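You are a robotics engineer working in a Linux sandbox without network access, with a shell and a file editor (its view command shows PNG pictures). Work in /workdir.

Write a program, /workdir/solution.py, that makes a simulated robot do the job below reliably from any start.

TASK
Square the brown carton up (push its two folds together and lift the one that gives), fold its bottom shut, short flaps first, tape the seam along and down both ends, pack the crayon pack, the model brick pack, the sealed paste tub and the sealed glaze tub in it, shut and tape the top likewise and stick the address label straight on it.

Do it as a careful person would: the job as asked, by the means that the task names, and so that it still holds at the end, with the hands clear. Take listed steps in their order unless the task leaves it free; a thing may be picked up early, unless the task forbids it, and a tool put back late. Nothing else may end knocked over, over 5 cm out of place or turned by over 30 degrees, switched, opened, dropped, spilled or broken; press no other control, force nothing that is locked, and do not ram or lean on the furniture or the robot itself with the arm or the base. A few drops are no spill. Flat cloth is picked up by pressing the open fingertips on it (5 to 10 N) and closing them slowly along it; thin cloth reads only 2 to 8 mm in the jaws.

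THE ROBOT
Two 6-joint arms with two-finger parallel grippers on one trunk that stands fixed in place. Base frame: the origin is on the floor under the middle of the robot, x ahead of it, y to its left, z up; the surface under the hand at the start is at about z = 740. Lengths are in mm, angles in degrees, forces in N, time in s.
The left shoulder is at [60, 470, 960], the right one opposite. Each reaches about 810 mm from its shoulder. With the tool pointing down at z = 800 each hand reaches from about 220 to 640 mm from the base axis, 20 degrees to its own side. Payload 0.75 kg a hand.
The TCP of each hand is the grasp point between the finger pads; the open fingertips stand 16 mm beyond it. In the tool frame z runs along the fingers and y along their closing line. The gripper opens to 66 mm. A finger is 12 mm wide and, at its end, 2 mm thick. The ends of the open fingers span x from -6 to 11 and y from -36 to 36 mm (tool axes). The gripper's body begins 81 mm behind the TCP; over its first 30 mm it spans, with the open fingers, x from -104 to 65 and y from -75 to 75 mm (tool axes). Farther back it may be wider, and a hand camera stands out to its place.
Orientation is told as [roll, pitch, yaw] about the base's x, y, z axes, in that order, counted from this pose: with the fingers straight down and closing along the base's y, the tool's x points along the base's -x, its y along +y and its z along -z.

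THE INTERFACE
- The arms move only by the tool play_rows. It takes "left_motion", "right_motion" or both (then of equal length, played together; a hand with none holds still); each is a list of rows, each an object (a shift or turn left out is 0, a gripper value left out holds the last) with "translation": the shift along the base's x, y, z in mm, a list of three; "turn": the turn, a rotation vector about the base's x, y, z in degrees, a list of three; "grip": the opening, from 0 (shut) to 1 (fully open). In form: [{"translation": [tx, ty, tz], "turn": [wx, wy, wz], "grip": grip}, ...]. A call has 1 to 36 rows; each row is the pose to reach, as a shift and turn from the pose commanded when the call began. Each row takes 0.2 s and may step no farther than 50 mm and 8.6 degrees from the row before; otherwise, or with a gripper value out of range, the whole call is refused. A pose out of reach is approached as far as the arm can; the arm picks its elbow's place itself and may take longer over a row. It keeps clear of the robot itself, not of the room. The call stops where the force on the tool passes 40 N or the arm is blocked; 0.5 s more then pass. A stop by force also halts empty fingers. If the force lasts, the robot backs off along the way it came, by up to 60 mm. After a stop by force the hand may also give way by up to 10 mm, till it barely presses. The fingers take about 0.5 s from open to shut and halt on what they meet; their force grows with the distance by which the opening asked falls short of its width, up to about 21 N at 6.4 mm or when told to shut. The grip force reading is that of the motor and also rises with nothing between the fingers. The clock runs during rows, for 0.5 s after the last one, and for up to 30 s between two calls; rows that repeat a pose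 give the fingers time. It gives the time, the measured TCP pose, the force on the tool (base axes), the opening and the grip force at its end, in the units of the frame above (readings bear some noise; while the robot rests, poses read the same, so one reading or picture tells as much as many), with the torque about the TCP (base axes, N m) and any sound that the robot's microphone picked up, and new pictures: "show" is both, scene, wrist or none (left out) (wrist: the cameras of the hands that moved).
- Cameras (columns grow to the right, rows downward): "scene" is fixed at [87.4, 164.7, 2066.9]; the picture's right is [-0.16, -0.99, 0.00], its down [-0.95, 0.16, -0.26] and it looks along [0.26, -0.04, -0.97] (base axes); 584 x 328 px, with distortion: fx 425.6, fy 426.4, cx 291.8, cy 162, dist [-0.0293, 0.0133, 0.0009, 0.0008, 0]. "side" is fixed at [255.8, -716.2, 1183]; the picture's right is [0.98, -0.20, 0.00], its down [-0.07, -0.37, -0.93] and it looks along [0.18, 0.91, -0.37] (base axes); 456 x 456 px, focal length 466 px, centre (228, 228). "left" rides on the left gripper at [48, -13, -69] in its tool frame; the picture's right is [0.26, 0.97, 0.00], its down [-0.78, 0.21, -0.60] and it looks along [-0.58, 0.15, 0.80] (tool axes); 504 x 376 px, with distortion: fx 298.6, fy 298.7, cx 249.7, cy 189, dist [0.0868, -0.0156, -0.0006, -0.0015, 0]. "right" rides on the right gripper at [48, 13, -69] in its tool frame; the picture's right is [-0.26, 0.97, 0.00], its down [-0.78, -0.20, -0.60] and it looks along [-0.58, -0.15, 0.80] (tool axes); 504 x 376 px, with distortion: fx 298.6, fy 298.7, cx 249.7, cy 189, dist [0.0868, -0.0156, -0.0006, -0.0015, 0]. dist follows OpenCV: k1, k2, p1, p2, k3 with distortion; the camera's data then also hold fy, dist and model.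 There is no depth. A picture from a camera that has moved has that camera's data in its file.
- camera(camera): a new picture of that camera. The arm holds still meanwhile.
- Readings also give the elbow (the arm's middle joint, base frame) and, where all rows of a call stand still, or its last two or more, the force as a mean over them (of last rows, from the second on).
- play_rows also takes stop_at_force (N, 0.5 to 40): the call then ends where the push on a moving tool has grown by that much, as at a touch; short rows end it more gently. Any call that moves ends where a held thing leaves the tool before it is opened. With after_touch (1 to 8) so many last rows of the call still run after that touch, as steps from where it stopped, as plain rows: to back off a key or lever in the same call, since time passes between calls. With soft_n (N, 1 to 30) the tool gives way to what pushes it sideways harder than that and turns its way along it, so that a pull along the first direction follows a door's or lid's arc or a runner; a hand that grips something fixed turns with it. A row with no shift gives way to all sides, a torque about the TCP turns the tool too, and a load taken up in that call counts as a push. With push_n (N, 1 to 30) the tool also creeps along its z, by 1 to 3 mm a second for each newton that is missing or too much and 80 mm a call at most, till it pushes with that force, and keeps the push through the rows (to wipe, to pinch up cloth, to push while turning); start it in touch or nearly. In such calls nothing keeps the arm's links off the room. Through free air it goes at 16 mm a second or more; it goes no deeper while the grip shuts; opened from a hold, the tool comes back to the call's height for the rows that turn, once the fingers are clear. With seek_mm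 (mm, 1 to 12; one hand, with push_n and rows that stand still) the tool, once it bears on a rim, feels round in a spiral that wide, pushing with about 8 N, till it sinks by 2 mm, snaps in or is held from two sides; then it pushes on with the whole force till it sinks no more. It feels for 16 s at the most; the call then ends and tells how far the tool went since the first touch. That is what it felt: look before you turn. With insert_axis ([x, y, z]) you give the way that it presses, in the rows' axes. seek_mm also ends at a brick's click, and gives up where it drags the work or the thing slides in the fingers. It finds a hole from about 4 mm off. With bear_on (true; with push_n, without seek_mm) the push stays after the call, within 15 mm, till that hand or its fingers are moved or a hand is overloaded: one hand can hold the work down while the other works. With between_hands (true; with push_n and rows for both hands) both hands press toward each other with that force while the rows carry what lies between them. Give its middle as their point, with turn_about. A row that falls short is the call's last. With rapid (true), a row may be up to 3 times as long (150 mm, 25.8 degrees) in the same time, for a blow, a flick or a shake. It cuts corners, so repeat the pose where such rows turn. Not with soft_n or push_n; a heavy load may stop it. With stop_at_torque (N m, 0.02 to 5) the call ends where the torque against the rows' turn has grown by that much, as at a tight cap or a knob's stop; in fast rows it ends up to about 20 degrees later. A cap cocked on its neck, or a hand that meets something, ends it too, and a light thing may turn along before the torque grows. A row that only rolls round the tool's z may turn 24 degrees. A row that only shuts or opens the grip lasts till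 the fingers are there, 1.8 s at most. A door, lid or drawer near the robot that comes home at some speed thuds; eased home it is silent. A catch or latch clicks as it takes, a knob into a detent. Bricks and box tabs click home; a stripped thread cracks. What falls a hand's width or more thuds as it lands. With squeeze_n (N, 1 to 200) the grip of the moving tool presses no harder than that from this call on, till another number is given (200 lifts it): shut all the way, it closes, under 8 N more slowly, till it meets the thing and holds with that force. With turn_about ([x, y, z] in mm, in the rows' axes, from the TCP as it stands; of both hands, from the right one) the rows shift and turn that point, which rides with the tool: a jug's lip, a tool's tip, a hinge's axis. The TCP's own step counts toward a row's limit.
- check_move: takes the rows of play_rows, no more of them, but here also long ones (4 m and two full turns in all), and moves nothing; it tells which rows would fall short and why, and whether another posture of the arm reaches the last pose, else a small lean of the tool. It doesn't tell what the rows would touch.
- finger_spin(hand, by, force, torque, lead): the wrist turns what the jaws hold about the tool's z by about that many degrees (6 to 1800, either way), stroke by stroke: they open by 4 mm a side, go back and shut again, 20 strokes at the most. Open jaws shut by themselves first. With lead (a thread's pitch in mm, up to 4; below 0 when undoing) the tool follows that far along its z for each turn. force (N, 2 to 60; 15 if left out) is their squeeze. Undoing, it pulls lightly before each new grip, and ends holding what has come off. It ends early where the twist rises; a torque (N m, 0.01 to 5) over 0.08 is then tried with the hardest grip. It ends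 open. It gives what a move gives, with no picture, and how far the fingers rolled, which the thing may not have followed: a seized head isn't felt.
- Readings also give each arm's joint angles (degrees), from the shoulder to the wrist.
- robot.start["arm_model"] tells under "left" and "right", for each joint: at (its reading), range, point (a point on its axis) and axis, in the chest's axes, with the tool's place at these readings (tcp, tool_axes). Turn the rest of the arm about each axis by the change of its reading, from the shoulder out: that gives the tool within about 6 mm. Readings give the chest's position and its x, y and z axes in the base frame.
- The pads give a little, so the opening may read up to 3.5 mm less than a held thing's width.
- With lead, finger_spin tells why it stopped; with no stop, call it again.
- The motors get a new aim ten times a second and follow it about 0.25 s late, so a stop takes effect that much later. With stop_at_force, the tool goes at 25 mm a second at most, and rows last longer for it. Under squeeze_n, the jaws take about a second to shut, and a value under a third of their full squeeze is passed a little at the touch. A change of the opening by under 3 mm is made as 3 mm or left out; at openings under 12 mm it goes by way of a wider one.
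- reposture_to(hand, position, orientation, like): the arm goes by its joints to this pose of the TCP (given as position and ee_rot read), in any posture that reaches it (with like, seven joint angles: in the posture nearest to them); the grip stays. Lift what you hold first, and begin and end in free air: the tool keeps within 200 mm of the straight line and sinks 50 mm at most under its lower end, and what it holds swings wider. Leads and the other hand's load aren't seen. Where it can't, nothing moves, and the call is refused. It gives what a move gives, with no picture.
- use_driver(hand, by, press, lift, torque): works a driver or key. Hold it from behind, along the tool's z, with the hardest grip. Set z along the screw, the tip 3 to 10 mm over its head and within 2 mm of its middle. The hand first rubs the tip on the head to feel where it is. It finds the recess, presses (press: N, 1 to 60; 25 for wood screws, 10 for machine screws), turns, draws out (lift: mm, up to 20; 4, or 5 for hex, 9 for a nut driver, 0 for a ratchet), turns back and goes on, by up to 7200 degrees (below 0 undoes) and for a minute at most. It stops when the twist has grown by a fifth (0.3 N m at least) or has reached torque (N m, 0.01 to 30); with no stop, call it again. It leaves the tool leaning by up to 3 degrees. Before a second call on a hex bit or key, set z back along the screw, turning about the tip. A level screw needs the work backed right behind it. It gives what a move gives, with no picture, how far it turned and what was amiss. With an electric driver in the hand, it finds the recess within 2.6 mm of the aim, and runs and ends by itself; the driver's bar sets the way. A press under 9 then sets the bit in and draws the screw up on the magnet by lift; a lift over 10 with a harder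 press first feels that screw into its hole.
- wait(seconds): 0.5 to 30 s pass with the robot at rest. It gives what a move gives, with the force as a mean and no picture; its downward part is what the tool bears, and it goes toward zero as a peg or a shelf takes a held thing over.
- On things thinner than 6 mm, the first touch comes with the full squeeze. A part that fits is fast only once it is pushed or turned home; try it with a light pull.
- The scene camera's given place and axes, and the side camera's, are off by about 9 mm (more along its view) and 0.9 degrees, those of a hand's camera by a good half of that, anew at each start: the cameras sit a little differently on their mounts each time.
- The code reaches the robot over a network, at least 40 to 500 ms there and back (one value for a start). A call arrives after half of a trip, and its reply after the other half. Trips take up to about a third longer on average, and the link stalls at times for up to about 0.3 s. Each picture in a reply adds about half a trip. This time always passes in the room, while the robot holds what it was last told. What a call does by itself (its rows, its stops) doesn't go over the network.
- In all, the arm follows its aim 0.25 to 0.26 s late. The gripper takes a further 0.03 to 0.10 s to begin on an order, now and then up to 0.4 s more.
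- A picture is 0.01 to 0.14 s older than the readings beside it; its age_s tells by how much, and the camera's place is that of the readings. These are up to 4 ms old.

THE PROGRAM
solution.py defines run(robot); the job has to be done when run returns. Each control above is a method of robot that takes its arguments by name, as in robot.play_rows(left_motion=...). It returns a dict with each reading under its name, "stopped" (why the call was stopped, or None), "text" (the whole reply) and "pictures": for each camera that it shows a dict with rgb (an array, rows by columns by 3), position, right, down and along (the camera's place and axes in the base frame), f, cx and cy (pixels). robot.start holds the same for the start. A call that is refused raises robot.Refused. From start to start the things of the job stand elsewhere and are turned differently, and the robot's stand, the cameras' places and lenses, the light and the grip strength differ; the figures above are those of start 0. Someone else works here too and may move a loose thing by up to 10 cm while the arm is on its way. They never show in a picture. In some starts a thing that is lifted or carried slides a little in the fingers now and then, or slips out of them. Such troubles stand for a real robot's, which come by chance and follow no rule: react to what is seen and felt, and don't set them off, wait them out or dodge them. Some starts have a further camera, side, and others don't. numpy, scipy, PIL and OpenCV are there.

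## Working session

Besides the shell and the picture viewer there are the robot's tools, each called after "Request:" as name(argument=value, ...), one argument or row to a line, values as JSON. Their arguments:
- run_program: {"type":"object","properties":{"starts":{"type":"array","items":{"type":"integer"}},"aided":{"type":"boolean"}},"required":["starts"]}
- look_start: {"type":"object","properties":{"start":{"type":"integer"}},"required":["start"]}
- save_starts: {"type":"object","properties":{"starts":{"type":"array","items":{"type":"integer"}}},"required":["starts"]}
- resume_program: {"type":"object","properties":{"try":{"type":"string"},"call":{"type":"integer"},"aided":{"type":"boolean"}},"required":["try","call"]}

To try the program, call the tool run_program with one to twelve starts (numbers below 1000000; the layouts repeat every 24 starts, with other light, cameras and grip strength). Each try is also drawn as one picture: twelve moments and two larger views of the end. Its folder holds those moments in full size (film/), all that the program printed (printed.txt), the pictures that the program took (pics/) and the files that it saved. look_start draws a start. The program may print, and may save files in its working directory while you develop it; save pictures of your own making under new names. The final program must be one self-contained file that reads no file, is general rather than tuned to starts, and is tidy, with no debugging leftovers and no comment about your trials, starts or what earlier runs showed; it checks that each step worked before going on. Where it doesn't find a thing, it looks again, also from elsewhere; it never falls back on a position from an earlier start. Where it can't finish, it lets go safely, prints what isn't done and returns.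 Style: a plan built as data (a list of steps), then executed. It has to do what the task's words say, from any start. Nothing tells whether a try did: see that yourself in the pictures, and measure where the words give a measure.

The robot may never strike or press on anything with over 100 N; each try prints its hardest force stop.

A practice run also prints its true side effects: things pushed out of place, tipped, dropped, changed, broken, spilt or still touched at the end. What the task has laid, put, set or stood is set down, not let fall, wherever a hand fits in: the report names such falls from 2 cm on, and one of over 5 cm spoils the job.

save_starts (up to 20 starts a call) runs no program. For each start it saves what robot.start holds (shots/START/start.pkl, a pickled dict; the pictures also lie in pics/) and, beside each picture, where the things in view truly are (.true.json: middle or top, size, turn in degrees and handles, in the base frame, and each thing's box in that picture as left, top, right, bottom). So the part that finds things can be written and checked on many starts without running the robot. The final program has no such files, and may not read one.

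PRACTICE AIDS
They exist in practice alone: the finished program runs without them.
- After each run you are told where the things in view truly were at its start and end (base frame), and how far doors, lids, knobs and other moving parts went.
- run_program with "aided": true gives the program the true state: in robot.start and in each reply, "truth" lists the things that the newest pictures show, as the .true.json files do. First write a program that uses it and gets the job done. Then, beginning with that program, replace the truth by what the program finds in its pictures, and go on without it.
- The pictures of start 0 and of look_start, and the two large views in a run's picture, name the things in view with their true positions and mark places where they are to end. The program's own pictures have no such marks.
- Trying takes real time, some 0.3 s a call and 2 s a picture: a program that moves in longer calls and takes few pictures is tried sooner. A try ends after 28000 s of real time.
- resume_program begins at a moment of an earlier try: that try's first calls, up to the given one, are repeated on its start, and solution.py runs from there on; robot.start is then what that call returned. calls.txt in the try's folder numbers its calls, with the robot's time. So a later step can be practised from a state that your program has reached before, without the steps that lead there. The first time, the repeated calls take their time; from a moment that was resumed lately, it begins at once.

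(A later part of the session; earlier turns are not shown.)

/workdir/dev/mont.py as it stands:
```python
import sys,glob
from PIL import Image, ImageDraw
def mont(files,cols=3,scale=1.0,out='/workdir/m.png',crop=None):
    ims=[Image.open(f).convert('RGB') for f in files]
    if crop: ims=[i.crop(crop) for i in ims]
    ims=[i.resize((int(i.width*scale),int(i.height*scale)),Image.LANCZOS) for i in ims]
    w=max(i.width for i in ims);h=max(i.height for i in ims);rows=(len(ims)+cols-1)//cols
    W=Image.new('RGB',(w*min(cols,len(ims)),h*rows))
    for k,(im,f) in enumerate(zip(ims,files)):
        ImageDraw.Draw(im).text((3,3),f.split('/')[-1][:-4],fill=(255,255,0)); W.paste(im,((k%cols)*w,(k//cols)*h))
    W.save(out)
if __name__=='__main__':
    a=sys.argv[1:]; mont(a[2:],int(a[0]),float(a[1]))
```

View /workdir/m.png

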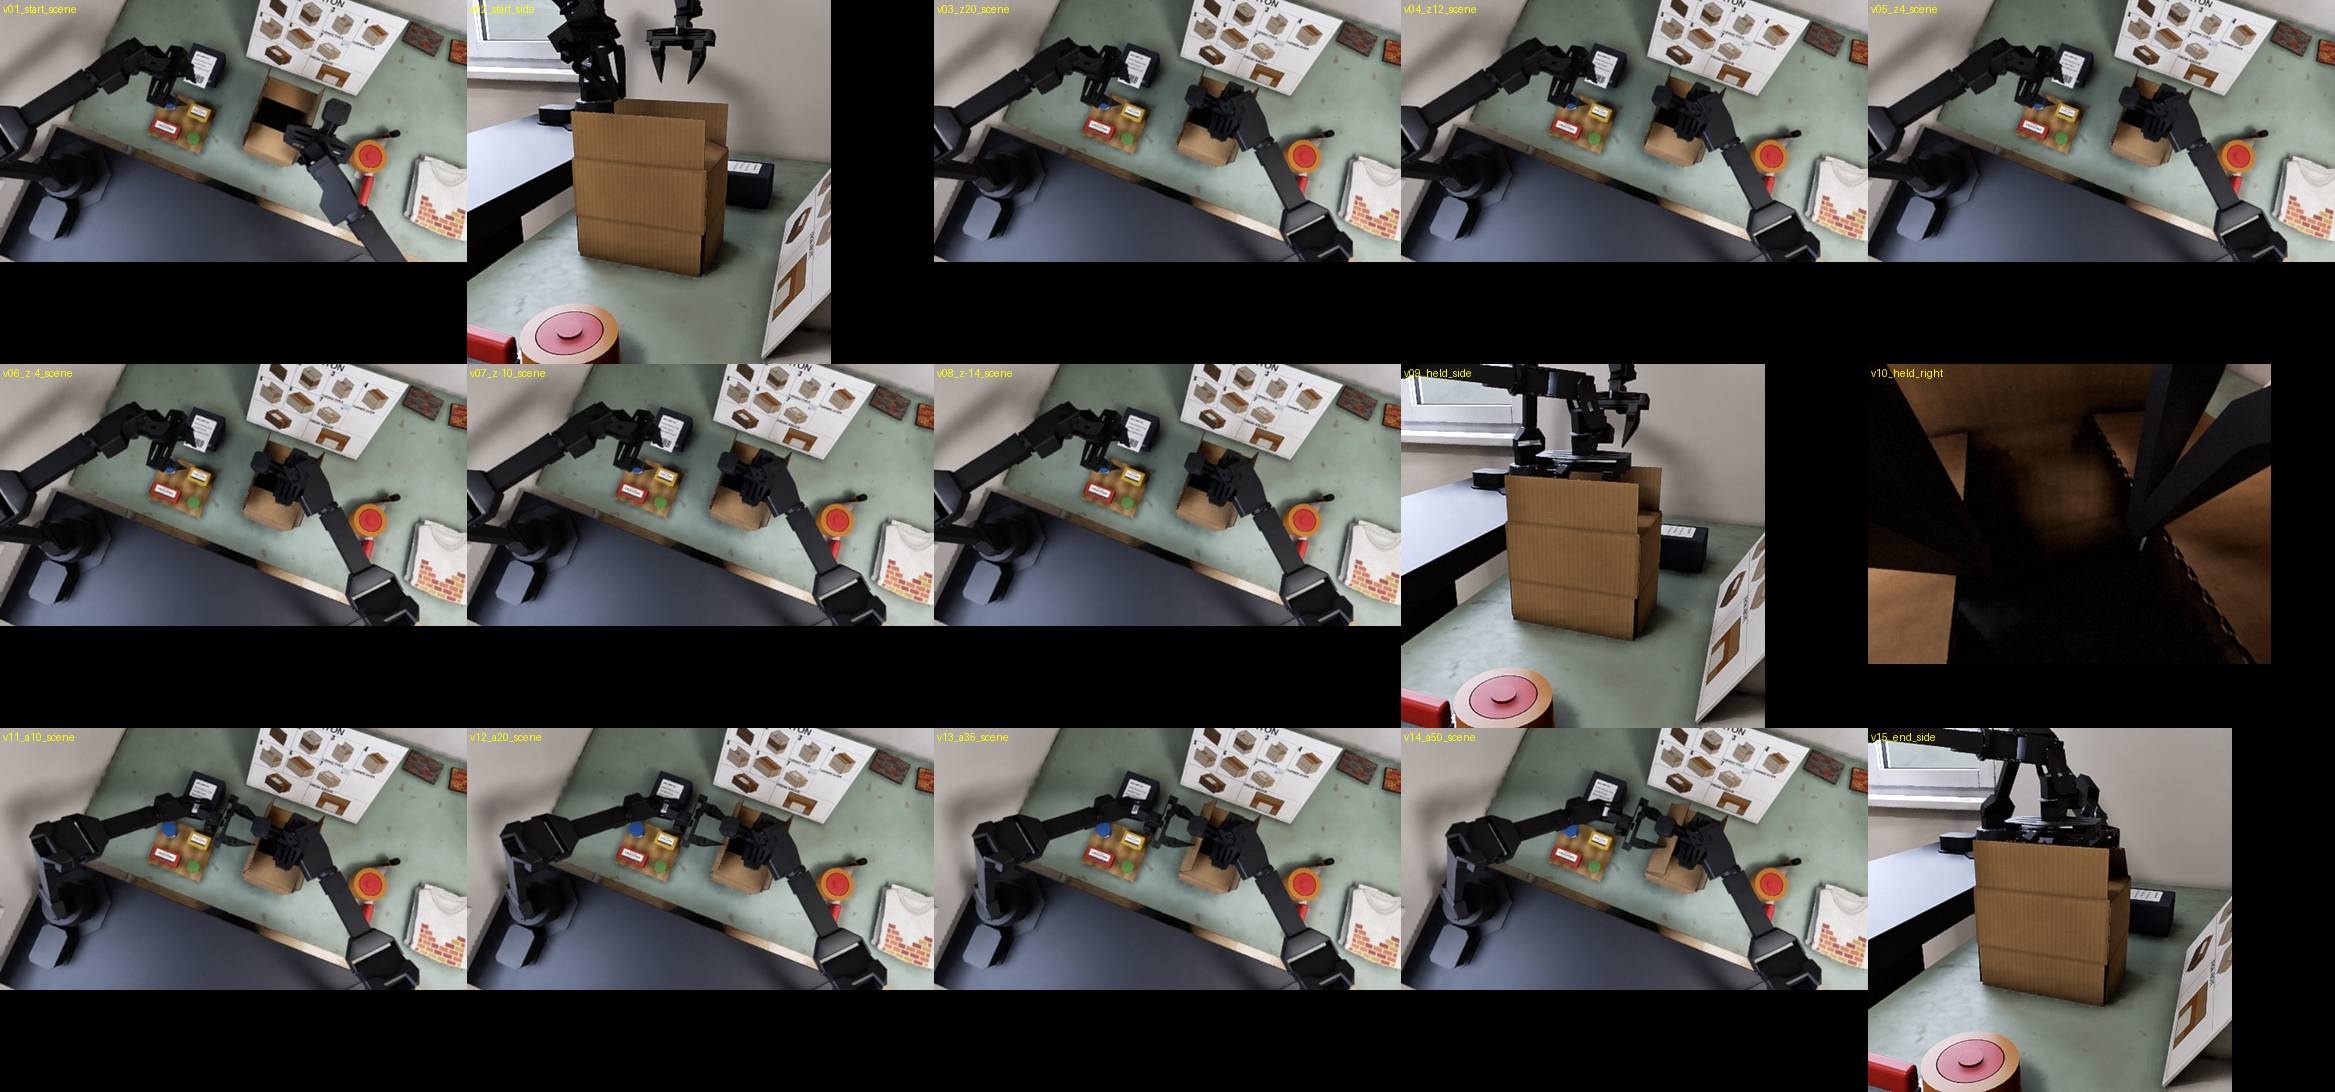

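```bash
cd /workdir; ls; ls dev; cat solution.py
```

```text
dev
m.png
pics
runs
shots
solution.py
start0
tmp
__pycache__
an_err.py
an_err2.py
an_fric.py
arm.py
cal2223.pkl
carton.py
dbg.py
exp_cal.py
fit_finger.py
fit_flat.py
lay.py
lib0.py
mkcal.py
mont.py
rect.py
show.sh
top.py
vis0.py
world.py
import sys; sys.path.insert(0,'/workdir/dev')
from dbg import *
def run(robot):
    b=resumed(robot,stand(438,-59,90,-90)); L,R=b.arms; c=sq(b.ct('start','scene','side'))
    az=azim(c.pose.R[:,1]); top=c.pose([0,0,-46.7])
    def H(z): return tipat(top+[0,-8,z],tilt(az+180,5,0))
    def P(a,r=50,t=80,out=2): return tipat(c.flap('front','bottom',a)([0,out,r]),tilt(az,t,180),7)
    b.travel(R,[H(95),H(-10)],gap=66); b.move({R:H(35)}); b.settle(R)
    for z in(20,12,4,-4,-10,-14):
        b.move({R:H(z)},speed=20); b.ct('z%d'%z,'scene'); b.rep(R)
    b.cam('side','held'); b.cam('right','held')
    b.travel(L,[P(0,out=25),P(60)],gap=60); b.move({L:P(0)},speed=40)
    for a in(10,20,35,50):
        b.move({L:P(a)},speed=40,forces={L:-c.flap('front','bottom',a).R[:,1]*6,R:Y*5}); b.ct('a%d'%a,'scene'); b.rep()
    b.cam('side','end')
```

```bash
cd /workdir; cat dev/arm.py
```

```text
import numpy as np, cv2
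from scipy.optimize import least_squares
from scipy.spatial.transform import Rotation

A = np.array
X, Y, Z = np.eye(3)
DOWN = np.diag([-1.0, 1.0, -1.0])
TABLE = 740.0


def unit(v):
    v = np.asarray(v, float)
    return v / np.linalg.norm(v)


def rx(a):
    c, s = np.cos(np.radians(a)), np.sin(np.radians(a))
    return A([[1.0, 0, 0], [0, c, -s], [0, s, c]])


def ry(a):
    c, s = np.cos(np.radians(a)), np.sin(np.radians(a))
    return A([[c, 0, s], [0, 1.0, 0], [-s, 0, c]])


def rz(a):
    c, s = np.cos(np.radians(a)), np.sin(np.radians(a))
    return A([[c, -s, 0], [s, c, 0], [0, 0, 1.0]])


def turn(w):
    return cv2.Rodrigues(np.radians(np.asarray(w, float)))[0]


def turn_of(R):
    return np.degrees(Rotation.from_matrix(R).as_rotvec())


def wrap(a, period=360.0):
    return (a + period / 2) % period - period / 2


class Pose:
    """A place (mm) and three axes (the columns of R)."""

    def __init__(self, p=(0, 0, 0), R=None):
        self.p = np.asarray(p, float)
        self.R = np.eye(3) if R is None else R

    def __matmul__(self, other):
        return Pose(self.p + self.R @ other.p, self.R @ other.R)

    def __call__(self, points):
        return self.p + np.asarray(points, float) @ self.R.T

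    def __add__(self, shift):
        return Pose(self.p + np.asarray(shift, float), self.R)

    def inv(self):
        return Pose(-self.R.T @ self.p, self.R.T)

    def toward(self, other, share):
        return Pose(self.p + (other.p - self.p) * share, turn(turn_of(other.R @ self.R.T) * share) @ self.R)

    def apart(self, other):
        return np.linalg.norm(other.p - self.p), np.linalg.norm(turn_of(other.R @ self.R.T))


def axes(z, y):
    """Tool axes with the fingers along z and the closing line as near to y as may be."""
    z = unit(z)
    y = unit(np.asarray(y, float) - z * (z @ y))
    return np.column_stack([np.cross(y, z), y, z])


class Unreachable(Exception):
    pass


LIMITS = A([[-175, 175], [-104, 70], [8, 178], [-175, 175], [-105, 126], [-175, 175]], float)
UPPER, FORE, HAND = np.hypot(60, 300), 300.0, 199.7
GIVE = A([.69, .16, .15, .7, .5, 1.5])
FRICTION = A([.1, .72, .4, .17, .15, .17])


class Arm:
    def __init__(self, name):
        self.name = name
        self.side = 1.0 if name == 'right' else -1.0
        self.shoulder = A([60, -470 * self.side, 960.0])
        self.error = np.zeros(11)
        self.mount_error = np.zeros(6)
        self.q = self.goal = self.aim = None
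        self.drift = np.zeros(6)
        self.trim = np.zeros(6)
        self.gap = 66.0
        self.load = None
        self.force, self.point = np.zeros(3), A([2.8, 0, 16])
        self.carried = np.zeros((0, 4))

    def chain(self, q):
        g = self.side
        upper = rz(g * q[0]) @ ry(q[1])
        fore = upper @ ry(q[2])
        elbow = self.shoulder + upper @ A([60, 0, 300.0])
        wrist = elbow + fore[:, 2] * FORE
        rolled = fore @ rz(g * q[3])
        R = rolled @ ry(q[4]) @ rz(g * q[5])
        joints = [g * Z, upper[:, 1], upper[:, 1], g * fore[:, 2], rolled[:, 1], g * R[:, 2]]
        return Pose(wrist + R[:, 2] * HAND, R), elbow, wrist, joints

    def solve(self, pose, near):
        w = pose.p - pose.R[:, 2] * HAND - self.shoulder
        d = np.linalg.norm(w)
        if not 60 < d < UPPER + FORE - .01:
            raise Unreachable(self.name)
        swing = np.degrees(np.arctan2(w[1], w[0]))
        lean = np.degrees(np.arctan2(np.hypot(w[0], w[1]), w[2]))
        lift = lean - np.degrees(np.arccos((UPPER ** 2 + d * d - FORE ** 2) / (2 * UPPER * d)) + np.arctan2(60, 300))
        fore = lean + np.degrees(np.arccos((FORE ** 2 + d * d - UPPER ** 2) / (2 * FORE * d)))
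        M = (rz(swing) @ ry(fore)).T @ pose.R
        bend = np.degrees(np.arccos(np.clip(M[2, 2], -1, 1)))
        roll, spin = np.degrees(np.arctan2([M[1, 2], M[2, 1]], [M[0, 2], -M[2, 0]])) * self.side
        both = [A([swing * self.side, lift, fore - lift, wrap(roll + k), s * bend, wrap(spin + k)])
                for s, k in ((1, 0), (-1, 180))]
        return min(both, key=lambda q: np.abs(q - near)[3:].sum())

    def base(self, error):
        R = turn([error[9], error[10], 0])
        return Pose(self.shoulder - R @ self.shoulder + error[6:9], R)

    def fk(self, q, error=None):
        error = self.error if error is None else error
        return self.base(error) @ self.chain(q + error[:6])[0]

    def ik(self, pose, near=None):
        near = A([0, 0, 0, 0, 60.0, 0]) if near is None else near
        return self.solve(self.base(self.error).inv() @ pose, near + self.error[:6]) - self.error[:6]

    def sag(self, q, force=np.zeros(3)):
        """How far the joints give under the arm's weight, its load and a force that it exerts."""
        tool, elbow, wrist, joints = self.chain(q)
        loads = [(-7.8 * Z, self.shoulder * .35 + elbow * .65, 1), (-7.4 * Z, elbow * .45 + wrist * .55, 2),
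                 (-6.9 * Z, tool([-15, 0, -130]), 5), (-force, tool(self.point), 5)]
        if self.load:
            loads.append((-9.81 * self.load[0] * Z, tool(self.load[1]), 5))
        pivots = A([self.shoulder, self.shoulder, elbow, wrist, wrist, wrist])
        torque = sum((np.cross(at - pivots, f) * joints).sum(1) * (np.arange(6) <= last) for f, at, last in loads)
        return GIVE * torque / 1000

    def motor_aim(self, q, before, force=None):
        self.drift = np.clip(self.drift + (q - before) / .06, -1, 1)
        return self.chain(q - self.sag(q, self.force if force is None else force) + FRICTION * self.drift + self.trim)[0]

    @property
    def pose(self):
        return self.fk(self.q)

    @property
    def target(self):
        return self.fk(self.goal)


def room(q):
    return np.minimum(q - LIMITS[:, 0], LIMITS[:, 1] - q).min()


class Rig:
    def __init__(self, robot):
        self.robot = robot
        self.L, self.R = Arm('left'), Arm('right')
        self.arms = (self.L, self.R)
        self.stopped = None
        self.read(robot.start)
        for arm in self.arms:
            arm.goal = arm.q
            arm.aim = arm.chain(arm.q - arm.sag(arm.q))[0]

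    def read(self, reply):
        self.reply = reply
        for arm in self.arms:
            q = np.delete(A(reply[arm.name + '_joint angles'], float), 2)
            R = Rotation.from_euler('xyz', reply[arm.name + '_ee_rot'], degrees=True).as_matrix() @ DOWN
            try:
                fine = arm.solve(Pose(reply[arm.name + '_position'], R), q)
            except Unreachable:
                fine = q
            arm.q = fine if np.abs(fine - q).max() < .4 else q
            arm.gap = reply[arm.name + '_finger_gap']

    def sync(self, arm, q):
        arm.drift = np.zeros(6)
        arm.trim = np.zeros(6)
        arm.aim = arm.motor_aim(q, arm.q)
        angles = Rotation.from_matrix(arm.aim.R @ DOWN).as_euler('xyz', degrees=True)
        self.read(self.robot.reposture_to(hand=arm.name, position=arm.aim.p.tolist(), orientation=angles.tolist(), like=np.insert(q, 2, 0).tolist()))
        arm.goal = q

    def play(self, tracks, grips=None, hold=0, forces=None, **options):
        """tracks: for each arm its joint angles, row by row."""
        count = max(len(t) for t in tracks.values()) + hold
        rows = {}
        for arm, track in tracks.items():
            track = list(track) + [track[-1]] * (count - len(track))
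            given = np.vstack([arm.force, (forces or {}).get(arm, arm.force)])
            at = np.arange(1, count + 1) / (count - hold) * (len(given) - 1)
            ramp = np.column_stack([np.interp(at, range(len(given)), f) for f in given.T])
            rows[arm] = [(q, arm.motor_aim(q, before, f)) for q, before, f in zip(track, [arm.goal] + track, ramp)]
            arm.force = given[-1]
        for i in reversed(range(count)):
            before = {arm: rows[arm][i - 1] if i else (arm.goal, arm.aim) for arm in rows}
            parts = int(max(max(A(before[arm][1].apart(rows[arm][i][1])) / [48, 8.3]) for arm in rows)) + 1
            for arm, (q0, aim0) in before.items():
                q, aim = rows[arm][i]
                rows[arm][i:i] = [(q0 + (q - q0) * k / parts, aim0.toward(aim, k / parts)) for k in range(1, parts)]
            count += parts - 1
        done = 0
        while done < count:
            end = min(count, done + 36)
            for arm in rows:
                end = next((i for i in range(done + 1, end) if arm.aim.apart(rows[arm][i][1])[1] > 165), end)
            call = {}
            for arm in rows:
                grip = {'grip': float(np.clip(grips[arm] / 66, 0, 1))} if grips and arm in grips else {}
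                call[arm.name + '_motion'] = [dict(translation=(aim.p - arm.aim.p).tolist(), turn=turn_of(aim.R @ arm.aim.R.T).tolist(), **grip) for _, aim in rows[arm][done:end]]
            self.read(self.robot.play_rows(**call, **options))
            self.stopped = self.reply['stopped']
            if self.stopped:
                print('STOP', self.stopped)
                for arm in self.arms if 'measured one' in self.stopped else rows:
                    arm.goal, arm.drift, arm.force = arm.q, np.zeros(6), np.zeros(3)
                    arm.aim = arm.motor_aim(arm.q, arm.q)
                return False
            for arm in rows:
                arm.goal, arm.aim = rows[arm][end - 1]
            done = end
        return True

    def tracks(self, paths, speed, spin):
        paths = {arm: list(p) if isinstance(p, (list, tuple)) else [p] for arm, p in paths.items()}
        legs = max(len(p) for p in paths.values())
        paths = {arm: [arm.target] + p + [p[-1]] * (legs - len(p)) for arm, p in paths.items()}
        tracks = {arm: [arm.goal] for arm in paths}
        for i in range(legs):
            n = max(max(d / speed, a / spin) for d, a in (p[i].apart(p[i + 1]) for p in paths.values()))
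            n = max(1, int(np.ceil(n * 5)))
            for arm, p in paths.items():
                for k in range(1, n + 1):
                    q = arm.ik(p[i].toward(p[i + 1], k / n), tracks[arm][-1])
                    if room(q) < 0 or np.abs(q - tracks[arm][-1]).max() > 40:
                        raise Unreachable(f'{arm.name} {q.round()}')
                    tracks[arm].append(q)
        return {arm: t[1:] for arm, t in tracks.items()}

    def move(self, paths, speed=100, spin=25, **options):
        return self.play(self.tracks(paths, speed, spin), **options)

    def swing(self, goals, **options):
        """Straight in joint space."""
        n = 1
        for arm, q in goals.items():
            poses = [arm.fk(arm.goal + (q - arm.goal) * u) for u in np.linspace(0, 1, 11)]
            n = max(n, max(max(d / 30, a / 6) for d, a in (a.apart(b) for a, b in zip(poses, poses[1:]))) * 10)
        n = int(np.ceil(n))
        return self.play({arm: [arm.goal + (q - arm.goal) * k / n for k in range(1, n + 1)] for arm, q in goals.items()}, **options)

    def settle(self, *arms, tries=3, within=1.0):
        for _ in range(tries):
            off = [arm for arm in arms if any(A(arm.pose.apart(arm.target)) > [within, .4])]
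            if not off:
                break
            for arm in off:
                arm.trim = arm.trim + np.clip(arm.goal - arm.q, -3, 3)
            self.play({arm: [arm.goal] for arm in off}, hold=1)

    def grip(self, gaps, hold=3, **options):
        return self.play({arm: [arm.goal] for arm in gaps}, grips=gaps, hold=hold, **options)
```

```bash
cd /workdir; cat dev/carton.py dev/world.py; cat dev/dbg.py; cat dev/show.sh
```

```text
from arm import *

BOARD, FLAP = 3.3, 76.0
WALLS = {'left': (False, 1), 'right': (False, -1), 'back': (True, 1), 'front': (True, -1)}
ENDS = {'top': 1, 'bottom': -1}


class Carton:
    """Its frame lies in its middle: x along the long walls toward the left one, z toward the top."""

    def __init__(self, pose, opening=90.0, flaps=None):
        self.pose, self.opening = pose, opening
        self.flaps = dict(flaps or {(w, e): 0.0 for w in WALLS for e in ENDS})

    def wall(self, name):
        """The middle of its inner face; x along it, y outward, z toward the top."""
        long, side = WALLS[name]
        across = rz(180 - self.opening)[:, 0]
        if long:
            return self.pose @ Pose(side * 75 * across, rz(90 - 90 * side))
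        return self.pose @ Pose(side * 110 * X, rz(90 - self.opening - 90 * side))

    def flap(self, name, end, angle=None):
        """The middle of its crease; x along the crease, y outward, z toward its free edge."""
        angle = self.flaps[name, end] if angle is None else angle
        height = 50.6 if WALLS[name][0] else 46.7
        return self.wall(name) @ Pose(R=ry(90 - 90 * ENDS[end])) @ Pose([0, BOARD / 2, height], rx(angle))
from carton import *

FINGER = A([(14.5, -.5, 6, 1.6, 1.5), (11, -1.2, 6.3, 2.6, 2.3), (6, -2.3, 6.6, 4, 3.2), (0, -3.5, 7, 5.5, 4.2), (-9, -5.3, 7.5, 7.8, 5.5),
            (-20, -7.5, 8.3, 10.5, 7), (-33, -8, 9, 13, 10), (-49, -9, 9, 15, 13), (-67, -10, 10, 16, 15)])
BODY = A([(0, y, -96, 17) for y in range(-60, 61, 20)] + [(50, y, -82, 18) for y in (-8, 8)]
         + [(35, 0, -108, 22), (-45, 0, -112, 27), (-82, 0, -112, 28), (0, 0, -125, 36), (0, 0, -160, 36), (0, 0, -200, 42)], float)


def finger_balls(gap):
    return A([(x, side * (gap / 2 + y), z, r) for z, *xs, y, r in FINGER for x in xs for side in (-1, 1)])


def balls(arm, q, gap, fingers=True):
    """The arm, its hand and what that holds, as balls: middles and radii."""
    tool, elbow, wrist, _ = arm.chain(q + arm.error[:6])
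    hand = np.vstack([BODY] + [finger_balls(gap)] * fingers + [arm.carried] * fingers)
    links = [elbow + (end - elbow) * k for end, ks in ((wrist, (0, .17, .34, .5, .67, .84)), (arm.shoulder, (.2, .4, .6, .8))) for k in ks]
    return arm.base(arm.error)(np.vstack([tool(hand[:, :3]), links])), np.r_[hand[:, 3], [36] * len(links)]


class Block:
    def __init__(self, pose, size):
        self.pose, self.size = pose, A(size, float)


def blocks_of(carton):
    found = {}
    for name, (long, _) in WALLS.items():
        found[name] = Block(carton.wall(name) @ Pose([0, BOARD / 2, 0]), [226.6 if long else 156.6, BOARD, 101.2 if long else 93.4])
        for end in ENDS:
            found[name, end] = Block(carton.flap(name, end) @ Pose([0, 0, FLAP / 2]), [213.2 if long else 143.2, BOARD, FLAP])
    return found


class Space:
    """What one arm has to keep clear of."""

    def __init__(self, arm, blocks, other=None, gap=None):
        self.arm, self.gap = arm, arm.gap if gap is None else gap
        self.names = list(blocks) + ['other arm']
        self.middles = A([b.pose.p for b in blocks.values()])
        self.axes = A([b.pose.R for b in blocks.values()])
        self.halves = A([b.size / 2 for b in blocks.values()])
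        self.other = other

    def distances(self, q, fingers=True):
        points, radii = balls(self.arm, q, self.gap, fingers)
        over = np.abs((points - self.middles[:, None]) @ self.axes) - self.halves[:, None]
        found = (np.linalg.norm(np.maximum(over, 0), axis=2) + np.minimum(over.max(2), 0) - radii).min(1)
        if self.other is None:
            return found
        return np.r_[found, (np.linalg.norm(points[:, None] - self.other[0], axis=2) - self.other[1] - radii[:, None]).min()]

    def clearance(self, q, fingers=True):
        return self.distances(q, fingers).min()

    def free(self, a, b, need):
        """Whether the straight way in joint space keeps the clearance that need asks for."""
        reach = np.abs(b - a) @ [12, 12, 9, 4, 4.5, 2]
        done = 0.0
        while done < 1:
            q = a + (b - a) * done
            spare = self.clearance(q) - need(q)
            if spare < 0:
                return False
            done += max(spare, 6) / max(reach, 1)
        return True

    def route(self, start, goal, margin=25):
        """Joint angles to pass through, found by growing a tree from either end."""
        weight = A([3, 3, 2, .7, 1, .5])
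        ends = [(q, self.clearance(q) - 1.5, self.arm.fk(q).p) for q in (start, goal)]

        def need(q):
            p = self.arm.fk(q).p
            return min([margin] + [c + .12 * np.linalg.norm(p - at) for _, c, at in ends])

        if self.free(start, goal, need):
            return [goal]
        chance = np.random.default_rng(0)
        trees = [[(start, None)], [(goal, None)]]
        for i in range(1500):
            aim = np.clip(start + (goal - start) * chance.random() + chance.normal(size=6) * (15 + i / 8) * A([.6, .6, .6, 1, 1, 1]), *(LIMITS + [4, -4]).T)
            tips = []
            for tree in trees:
                near = min(tree, key=lambda node: np.linalg.norm((node[0] - aim) * weight))
                for share in (1, .4, .15):
                    q = near[0] + (aim - near[0]) * share
                    if self.free(near[0], q, need):
                        tree.append((q, near))
                        tips += [tree[-1]] * (share == 1)
                        break
            if len(tips) == 2:
                way = branch(tips[0])[::-1] + branch(tips[1])[1:]
                short = [0]
                while short[-1] < len(way) - 1:
                    short.append(next(k for k in range(len(way) - 1, short[-1], -1) if k == short[-1] + 1 or self.free(way[short[-1]], way[k], need)))
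                return [way[k] for k in short[1:]]
        raise Unreachable(f'no free way for the {self.arm.name} arm')


def branch(node):
    return [node[0]] + branch(node[1]) if node else []
import sys,pickle; sys.path.insert(0,'/workdir/dev')
from arm import *
np.set_printoptions(suppress=True,linewidth=200,precision=1)
LOG=open('log.txt','w')
def say(*a): print(*a,file=LOG,flush=True)
class Dev(Rig):
    def __init__(s,robot,start=22):
        s.tr={}; super().__init__(robot); c=pickle.load(open('/workdir/dev/cal2223.pkl','rb')); s.n=0
        for a in s.arms: a.error,a.mount=c[start,a.name]
    def read(s,r):
        super().read(r); s.now={t['name']:t for t in r.get('truth') or []}; s.tr.update(s.now)
    def cam(s,c,tag=None):
        r=s.robot.camera(camera=c); s.now={t['name']:t for t in r.get('truth') or []}; s.tr.update(s.now); pic=r['pictures'][c]
        if tag is not None:
            s.n+=1; im=pic['rgb'][:,:,::-1]
            cv2.imwrite('v%02d_%s_%s.png'%(s.n,tag,c),im[::-1,::-1] if c in('left','right') else im)
            if c in('left','right'): a=s.L if c=='left' else s.R; T=a.pose@a.mount; pickle.dump(dict(rgb=pic['rgb'],p=T.p,R=T.R,L=s.L.pose,Rt=s.R.pose,now=s.now),open('v%02d_%s_%s.pkl'%(s.n,tag,c),'wb'))
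        return pic
    def rep(s,*arms):
        for a in arms or s.arms: say('   ',a.name[0],a.pose.p,'err',a.pose.p-a.target.p,'dq',a.q-a.goal,'F',s.reply[a.name+'_contact_force'],'gap',a.gap)
    def ct(s,tag='',*cams):
        now={}
        for c in cams: s.cam(c,tag); now.update(s.now)
        if not cams: now=s.now
        o=[]
        for n,t in sorted(now.items()):
            if 'brown carton' in n:
                n=n[13:]
                if 'now' in t: o.append(''.join(w[0] for w in n.replace('back','kack').split())+'=%d'%t['now'])
                else: o.append('%s%s y%s t%s'%(n[:2],[int(v) for v in t.get('centre',t.get('top'))],t.get('yaw'),t.get('tilt','')))
            if 'gun' in n: o.append('gun%s y%s t%s'%(t['centre'],t['yaw'],t['tilt']))
        say(tag,'t=%.0f'%s.reply['time'],' '.join(o))
    def go(s,paths,**k):
        s.swing({a:a.ik(p) for a,p in paths.items()},**k)
def tilt(az,t,roll=0): return rz(az)@ry(-t)@DOWN@rz(roll)
def tipat(p,Rm,x=2.8,y=0): return Pose(A(p,float)-Rm@A([x,y,16]),Rm)
def lookpose(arm,eye,at,up):
    al=unit(A(at,float)-eye); dn=A(up,float); dn=unit(dn-al*(al@dn)); Rc=np.column_stack([np.cross(dn,al),dn,al])
    return Pose(eye,Rc)@arm.mount.inv()
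def gunpose(p,az,lean):
    t=A([np.cos(np.radians(az)),np.sin(np.radians(az)),0]); c,s=np.cos(np.radians(lean)),np.sin(np.radians(lean))
    a=-Z*c-t*s; b=-t*c+Z*s
    return Pose(p,np.column_stack([a,b,np.cross(a,b)]))
from carton import *
def true_carton(now,prev):
    """least squares of the carton model on the truth of the newest pictures"""
    c=Carton(prev.pose,prev.opening,prev.flaps); obs=[]
    for n,t in now.items():
        w=n.split()[2:]
        if not n.startswith('brown carton') or 'now' not in t: continue
        if w[1]=='wall':
            c.opening=180-t['now'] if w[0]=='back' else t['now']; obs.append((w[0],None,t))
        else: c.flaps[w[0],w[1]]=t['now']; obs.append((w[0],w[1],t))
    if len(obs)<2: return c
    def res(x):
        c.pose=Pose(prev.pose.p+x[:3],turn(x[3:])@prev.pose.R); r=[]
        for w,e,t in obs:
            if e: F=c.flap(w,e); r+=[F([0,0,38])-t['centre'],F.p-t['pivot'],np.cross(F.R[:,0],t['axis'])*80]
            else: F=c.wall(w); r+=[F([0,1.65,0])-t['centre'],np.cross(F.R[:,2],t['axis'])*80]
        return np.concatenate(r)
    s=least_squares(res,np.zeros(6)); c.rms=np.sqrt((res(s.x)**2).mean()); return c
def flat0(): return Carton(Pose([395,-85,745.9],np.column_stack([Y,Z,X])),2.0)
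def ct(b,tag,*cams):
    now={}
    for c in cams: b.cam(c,tag); now.update(b.now)
    b.box=c=true_carton(now,getattr(b,'box',None) or flat0())
    say(tag,'t=%.0f'%b.reply['time'],'p',c.pose.p,'x',(c.pose.R[:,0]*100).round(),'z',(c.pose.R[:,2]*100).round(),'open %.1f'%c.opening,' '.join('%s%s=%.0f%s'%(w[0],e[0],v,'' if f'brown carton {w} {e} flap' in now else '?') for (w,e),v in c.flaps.items()),'rms %.1f'%getattr(c,'rms',-1))
    return c
Dev.ct=ct
def spat(p,az,t,roll=90,gap=66):
    """the lower finger's tip at p"""
    Rm=tilt(az,t,roll); s=-np.sign(Rm[2,1]); return tipat(p,Rm,2.8,s*(gap/2+2.8))
def crack(b,dx=70):
    L,R=b.arms
    RD=tilt(45,10)
    b.sync(R,R.ik(tipat([395,-85,800],RD,7.7))); b.move({R:tipat([395,-85,746],RD,7.7)},speed=40)
    b.move({R:tipat([395+dx,-92,746],RD,7.7)},speed=40); b.move({R:R.target+[0,0,100]}); c=b.ct('drag','side','scene')
    pin=c.flap('front','bottom')([0,0,76]); u=c.pose.R[:,2]; v=c.pose.R[:,0]; pin=pin-v*25; pin[2]=0
    B=c.wall('front').p-v*110-u*100
    PL=lambda s,z,t=38:spat(pin+u*s+Z*z,-10,t,90,0)
    def PR(th,s,under=3.3,du=0):
        d=-v*np.cos(np.radians(th))+Z*np.sin(np.radians(th)); n=-v*np.sin(np.radians(th))-Z*np.cos(np.radians(th))
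        return spat(B+d*(146.6-s)+n*under+u*du,65,40,90)
    b.sync(L,L.ik(PL(-8,830))); b.sync(R,R.ik(PR(2,-10)+[0,0,80]))
    b.move({L:PL(-8,760),R:PR(2,-10)+[0,0,15]},grips={L:0}); b.move({L:PL(-8,744),R:PR(2,-10,7.5)},speed=25)
    b.move({L:PL(3,743)},speed=15); b.move({L:PL(3,735)},speed=15); b.rep(L)
    b.move({R:PR(2,12,7.5)},speed=15); b.rep(R)
    b.move({R:[PR(th,15,7.5) for th in(6,12,20,30)]},speed=25); b.ct('cracked','side'); assert b.box.opening>15
    b.move({L:[PL(3,735,t) for t in(42,46)]}); b.rep(L)
    return PL,PR
from world import *
def fixed22():
    B=lambda c,s,yaw=0:Block(Pose(c,rz(yaw)),s)
    return dict(table=B([600,0,640],[1600,2000,200]),bench=B([-120,0,735],[600,2000,200]),board=B([350,250,764],[170,200,48]),feeder=B([553,245,778],[126,120,78]),
      gun=B([421,-395,769],[307,125,58]),leaflet=Block(Pose([752,-85,868],ry(36)),[12,420,320]))
def space(b,arm,gap=None,skip=(),box=None,other=True):
    bl=dict(getattr(b,'fixed',None) or fixed22()); box=box or getattr(b,'box',None)
    if box: bl.update(blocks_of(box))
    o=b.L if arm is b.R else b.R
    return Space(arm,{k:v for k,v in bl.items() if k not in skip},balls(o,o.goal,o.gap) if other else None,gap)
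def follow(arm,path,near):
    qs=[arm.ik(path[0],near)]
    for p,n in zip(path,path[1:]):
        m=int(max(A(p.apart(n))/[15,4]))+1
        for k in range(1,m+1): qs.append(arm.ik(p.toward(n,k/m),qs[-1]))
    qs=A(qs)
    if min(room(q) for q in qs)<0 or (len(qs)>1 and np.abs(np.diff(qs,axis=0)).max()>25): raise Unreachable(str(qs[[0,-1]].round()))
    return qs
def postures(arm,path):
    out=[]; q=arm.ik(path[0]); 
    for near in(q,A([*q[:3],wrap(q[3]+180),-q[4],wrap(q[5]+180)])):
        try: out.append(follow(arm,path,near))
        except Unreachable as e: pass
    return out
def travel(b,arm,path,gap=None,**k):
    """to the first pose of path, in a posture that can follow it"""
    if isinstance(path,Pose): path=[path]
    c=postures(arm,path)
    if not c: raise Unreachable('no posture '+str([arm.ik(p).round() for p in path]))
    qs=max(c,key=lambda qs:min(min(room(q) for q in qs),20)*10-np.abs(qs[0]-arm.goal).sum()*.1)
    sp=space(b,arm,**k); way=sp.route(arm.goal,qs[0])
    d=sp.distances(qs[0]); say('  travel',arm.name[0],len(way),qs[0].round(),qs[-1].round(),'clear %.0f'%d.min(),sp.names[d.argmin()])
    for q in way: b.sync(arm,q)
    if gap is not None: b.grip({arm:gap},hold=0)
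def check(b,arm,path,gap,tag='',**k):
    try: c=postures(arm,path)
    except Unreachable: c=[]
    sp=space(b,arm,gap,**k)
    for qs in c:
        d=A([sp.distances(q,False) for q in qs]).min(0); f=A([sp.distances(q) for q in qs]).min(0)
        print(tag,qs[0].round(),qs[-1].round(),'room %.0f'%min(room(q) for q in qs),'J5 %.0f'%np.abs(qs[:,4]).min(),'body %.0f'%d.min(),sp.names[d.argmin()],'fing',{sp.names[i]:int(f[i]) for i in np.argsort(f)[:3]})
    if not c: print(tag,'none')
Dev.travel=travel; Dev.space=space; Dev.check=check
class Fake:
    def __init__(s,start=22): s.start=pickle.load(open(f'/workdir/shots/{start}/start.pkl','rb'))
def lying(x,y,th):
    c=Carton(Pose([0,0,0],np.column_stack([Y,Z,X])),th); c.pose=c.pose+(A([x,y,743.3])-c.wall('front').p); return c
def pinch(c,w,e,along,deep,lean,roll=0):
    """tool pose for a pinch on a flap; the tool leans in the flap's plane"""
    F=c.flap(w,e); return F@Pose([along,0,76-deep],ry(180+lean)@rz(roll))
def corners(c):
    return np.vstack([B.pose(A([[i,j,k] for i in(-.5,.5) for j in(-.5,.5) for k in(-.5,.5)])*B.size) for B in blocks_of(c).values()])
def standup(b,spot=(495,-60)):
    L,R=b.arms; c=b.box
    piv=c.flap('front','top')([0,1.65,76]); ax=c.pose.R[:,0]
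    G=pinch(c,'back','bottom',0,15,33,0)
    def rot(a,P): return Pose(piv)@Pose(R=turn(ax*a))@Pose(-piv)@P
    start=Pose(G.p,rot(28,G).R)+[0,0,15]
    path=[start@Pose([0,0,-50]),start]+[Pose(rot(a,G).p,rot(28,G).R)+[0,0,15*(1-a/28)] for a in(7,14,21,28)]
    b.travel(R,path,gap=60); b.move({R:path[1:2]},speed=50); b.move({R:path[2:]},speed=60,grips={R:30}); b.ct('hooked','side')
    b.grip({R:0},hold=4); c=b.ct('pinched','side','scene'); b.rep(R)
    held=R.pose.inv()@c.pose
    up=Pose([spot[0],spot[1],740+126.6],np.column_stack([Y,X,-Z])); up=up+(A([*spot,0])-Carton(up,c.opening).wall('back').p)*[1,1,0]
    end=up@held.inv()
    b.move({R:R.target+[0,0,40]})
    q1=R.ik(end+[0,0,50],A([0,0,0,R.goal[3],60,R.goal[5]])); say(R.goal,q1)
    for u in np.linspace(0,1,4):
        P=corners(Carton(R.fk(R.goal+(q1-R.goal)*u)@held,c.opening)); say('   ',P.min(0),P.max(0))
    b.swing({R:q1}); b.rep(R); c=b.ct('hung','side','scene')
    held=R.target.inv()@c.pose
    b.move({R:up@held.inv()},speed=40); b.rep(R); b.ct('stood','side','scene')
def stand(x,y,th=90,yaw=0,up=False):
    """yaw 0: long axis along y, left wall to the left"""
    return Carton(Pose([x,y,740+(53.9 if up else 126.6)],rz(yaw)@(np.column_stack([Y,-X,Z]) if up else np.column_stack([Y,X,-Z]))),th)
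def resumed(robot,box):
    b=Dev(robot); b.box=box
    for a in b.arms: b.sync(a,a.q)
    return b
def azim(v): return np.degrees(np.arctan2(v[1],v[0]))
def sq(c,th=90):
    """upright copy"""
    s=np.sign(c.pose.R[2,2]); x=unit(c.pose.R[:,0]*[1,1,0]); return Carton(Pose(c.pose.p,np.column_stack([x,np.cross(s*Z,x),s*Z])),th,c.flaps)
#!/bin/bash
# show.sh cols scale [glob]
cd /workdir; D=$(ls -d runs/*start*|sort -V|tail -1); cut -c1-230 $D/log.txt | tail -${N:-50}; rm -f m.png; python3 dev/mont.py $1 $2 $D/${3:-v*.png} 2>/dev/null
```

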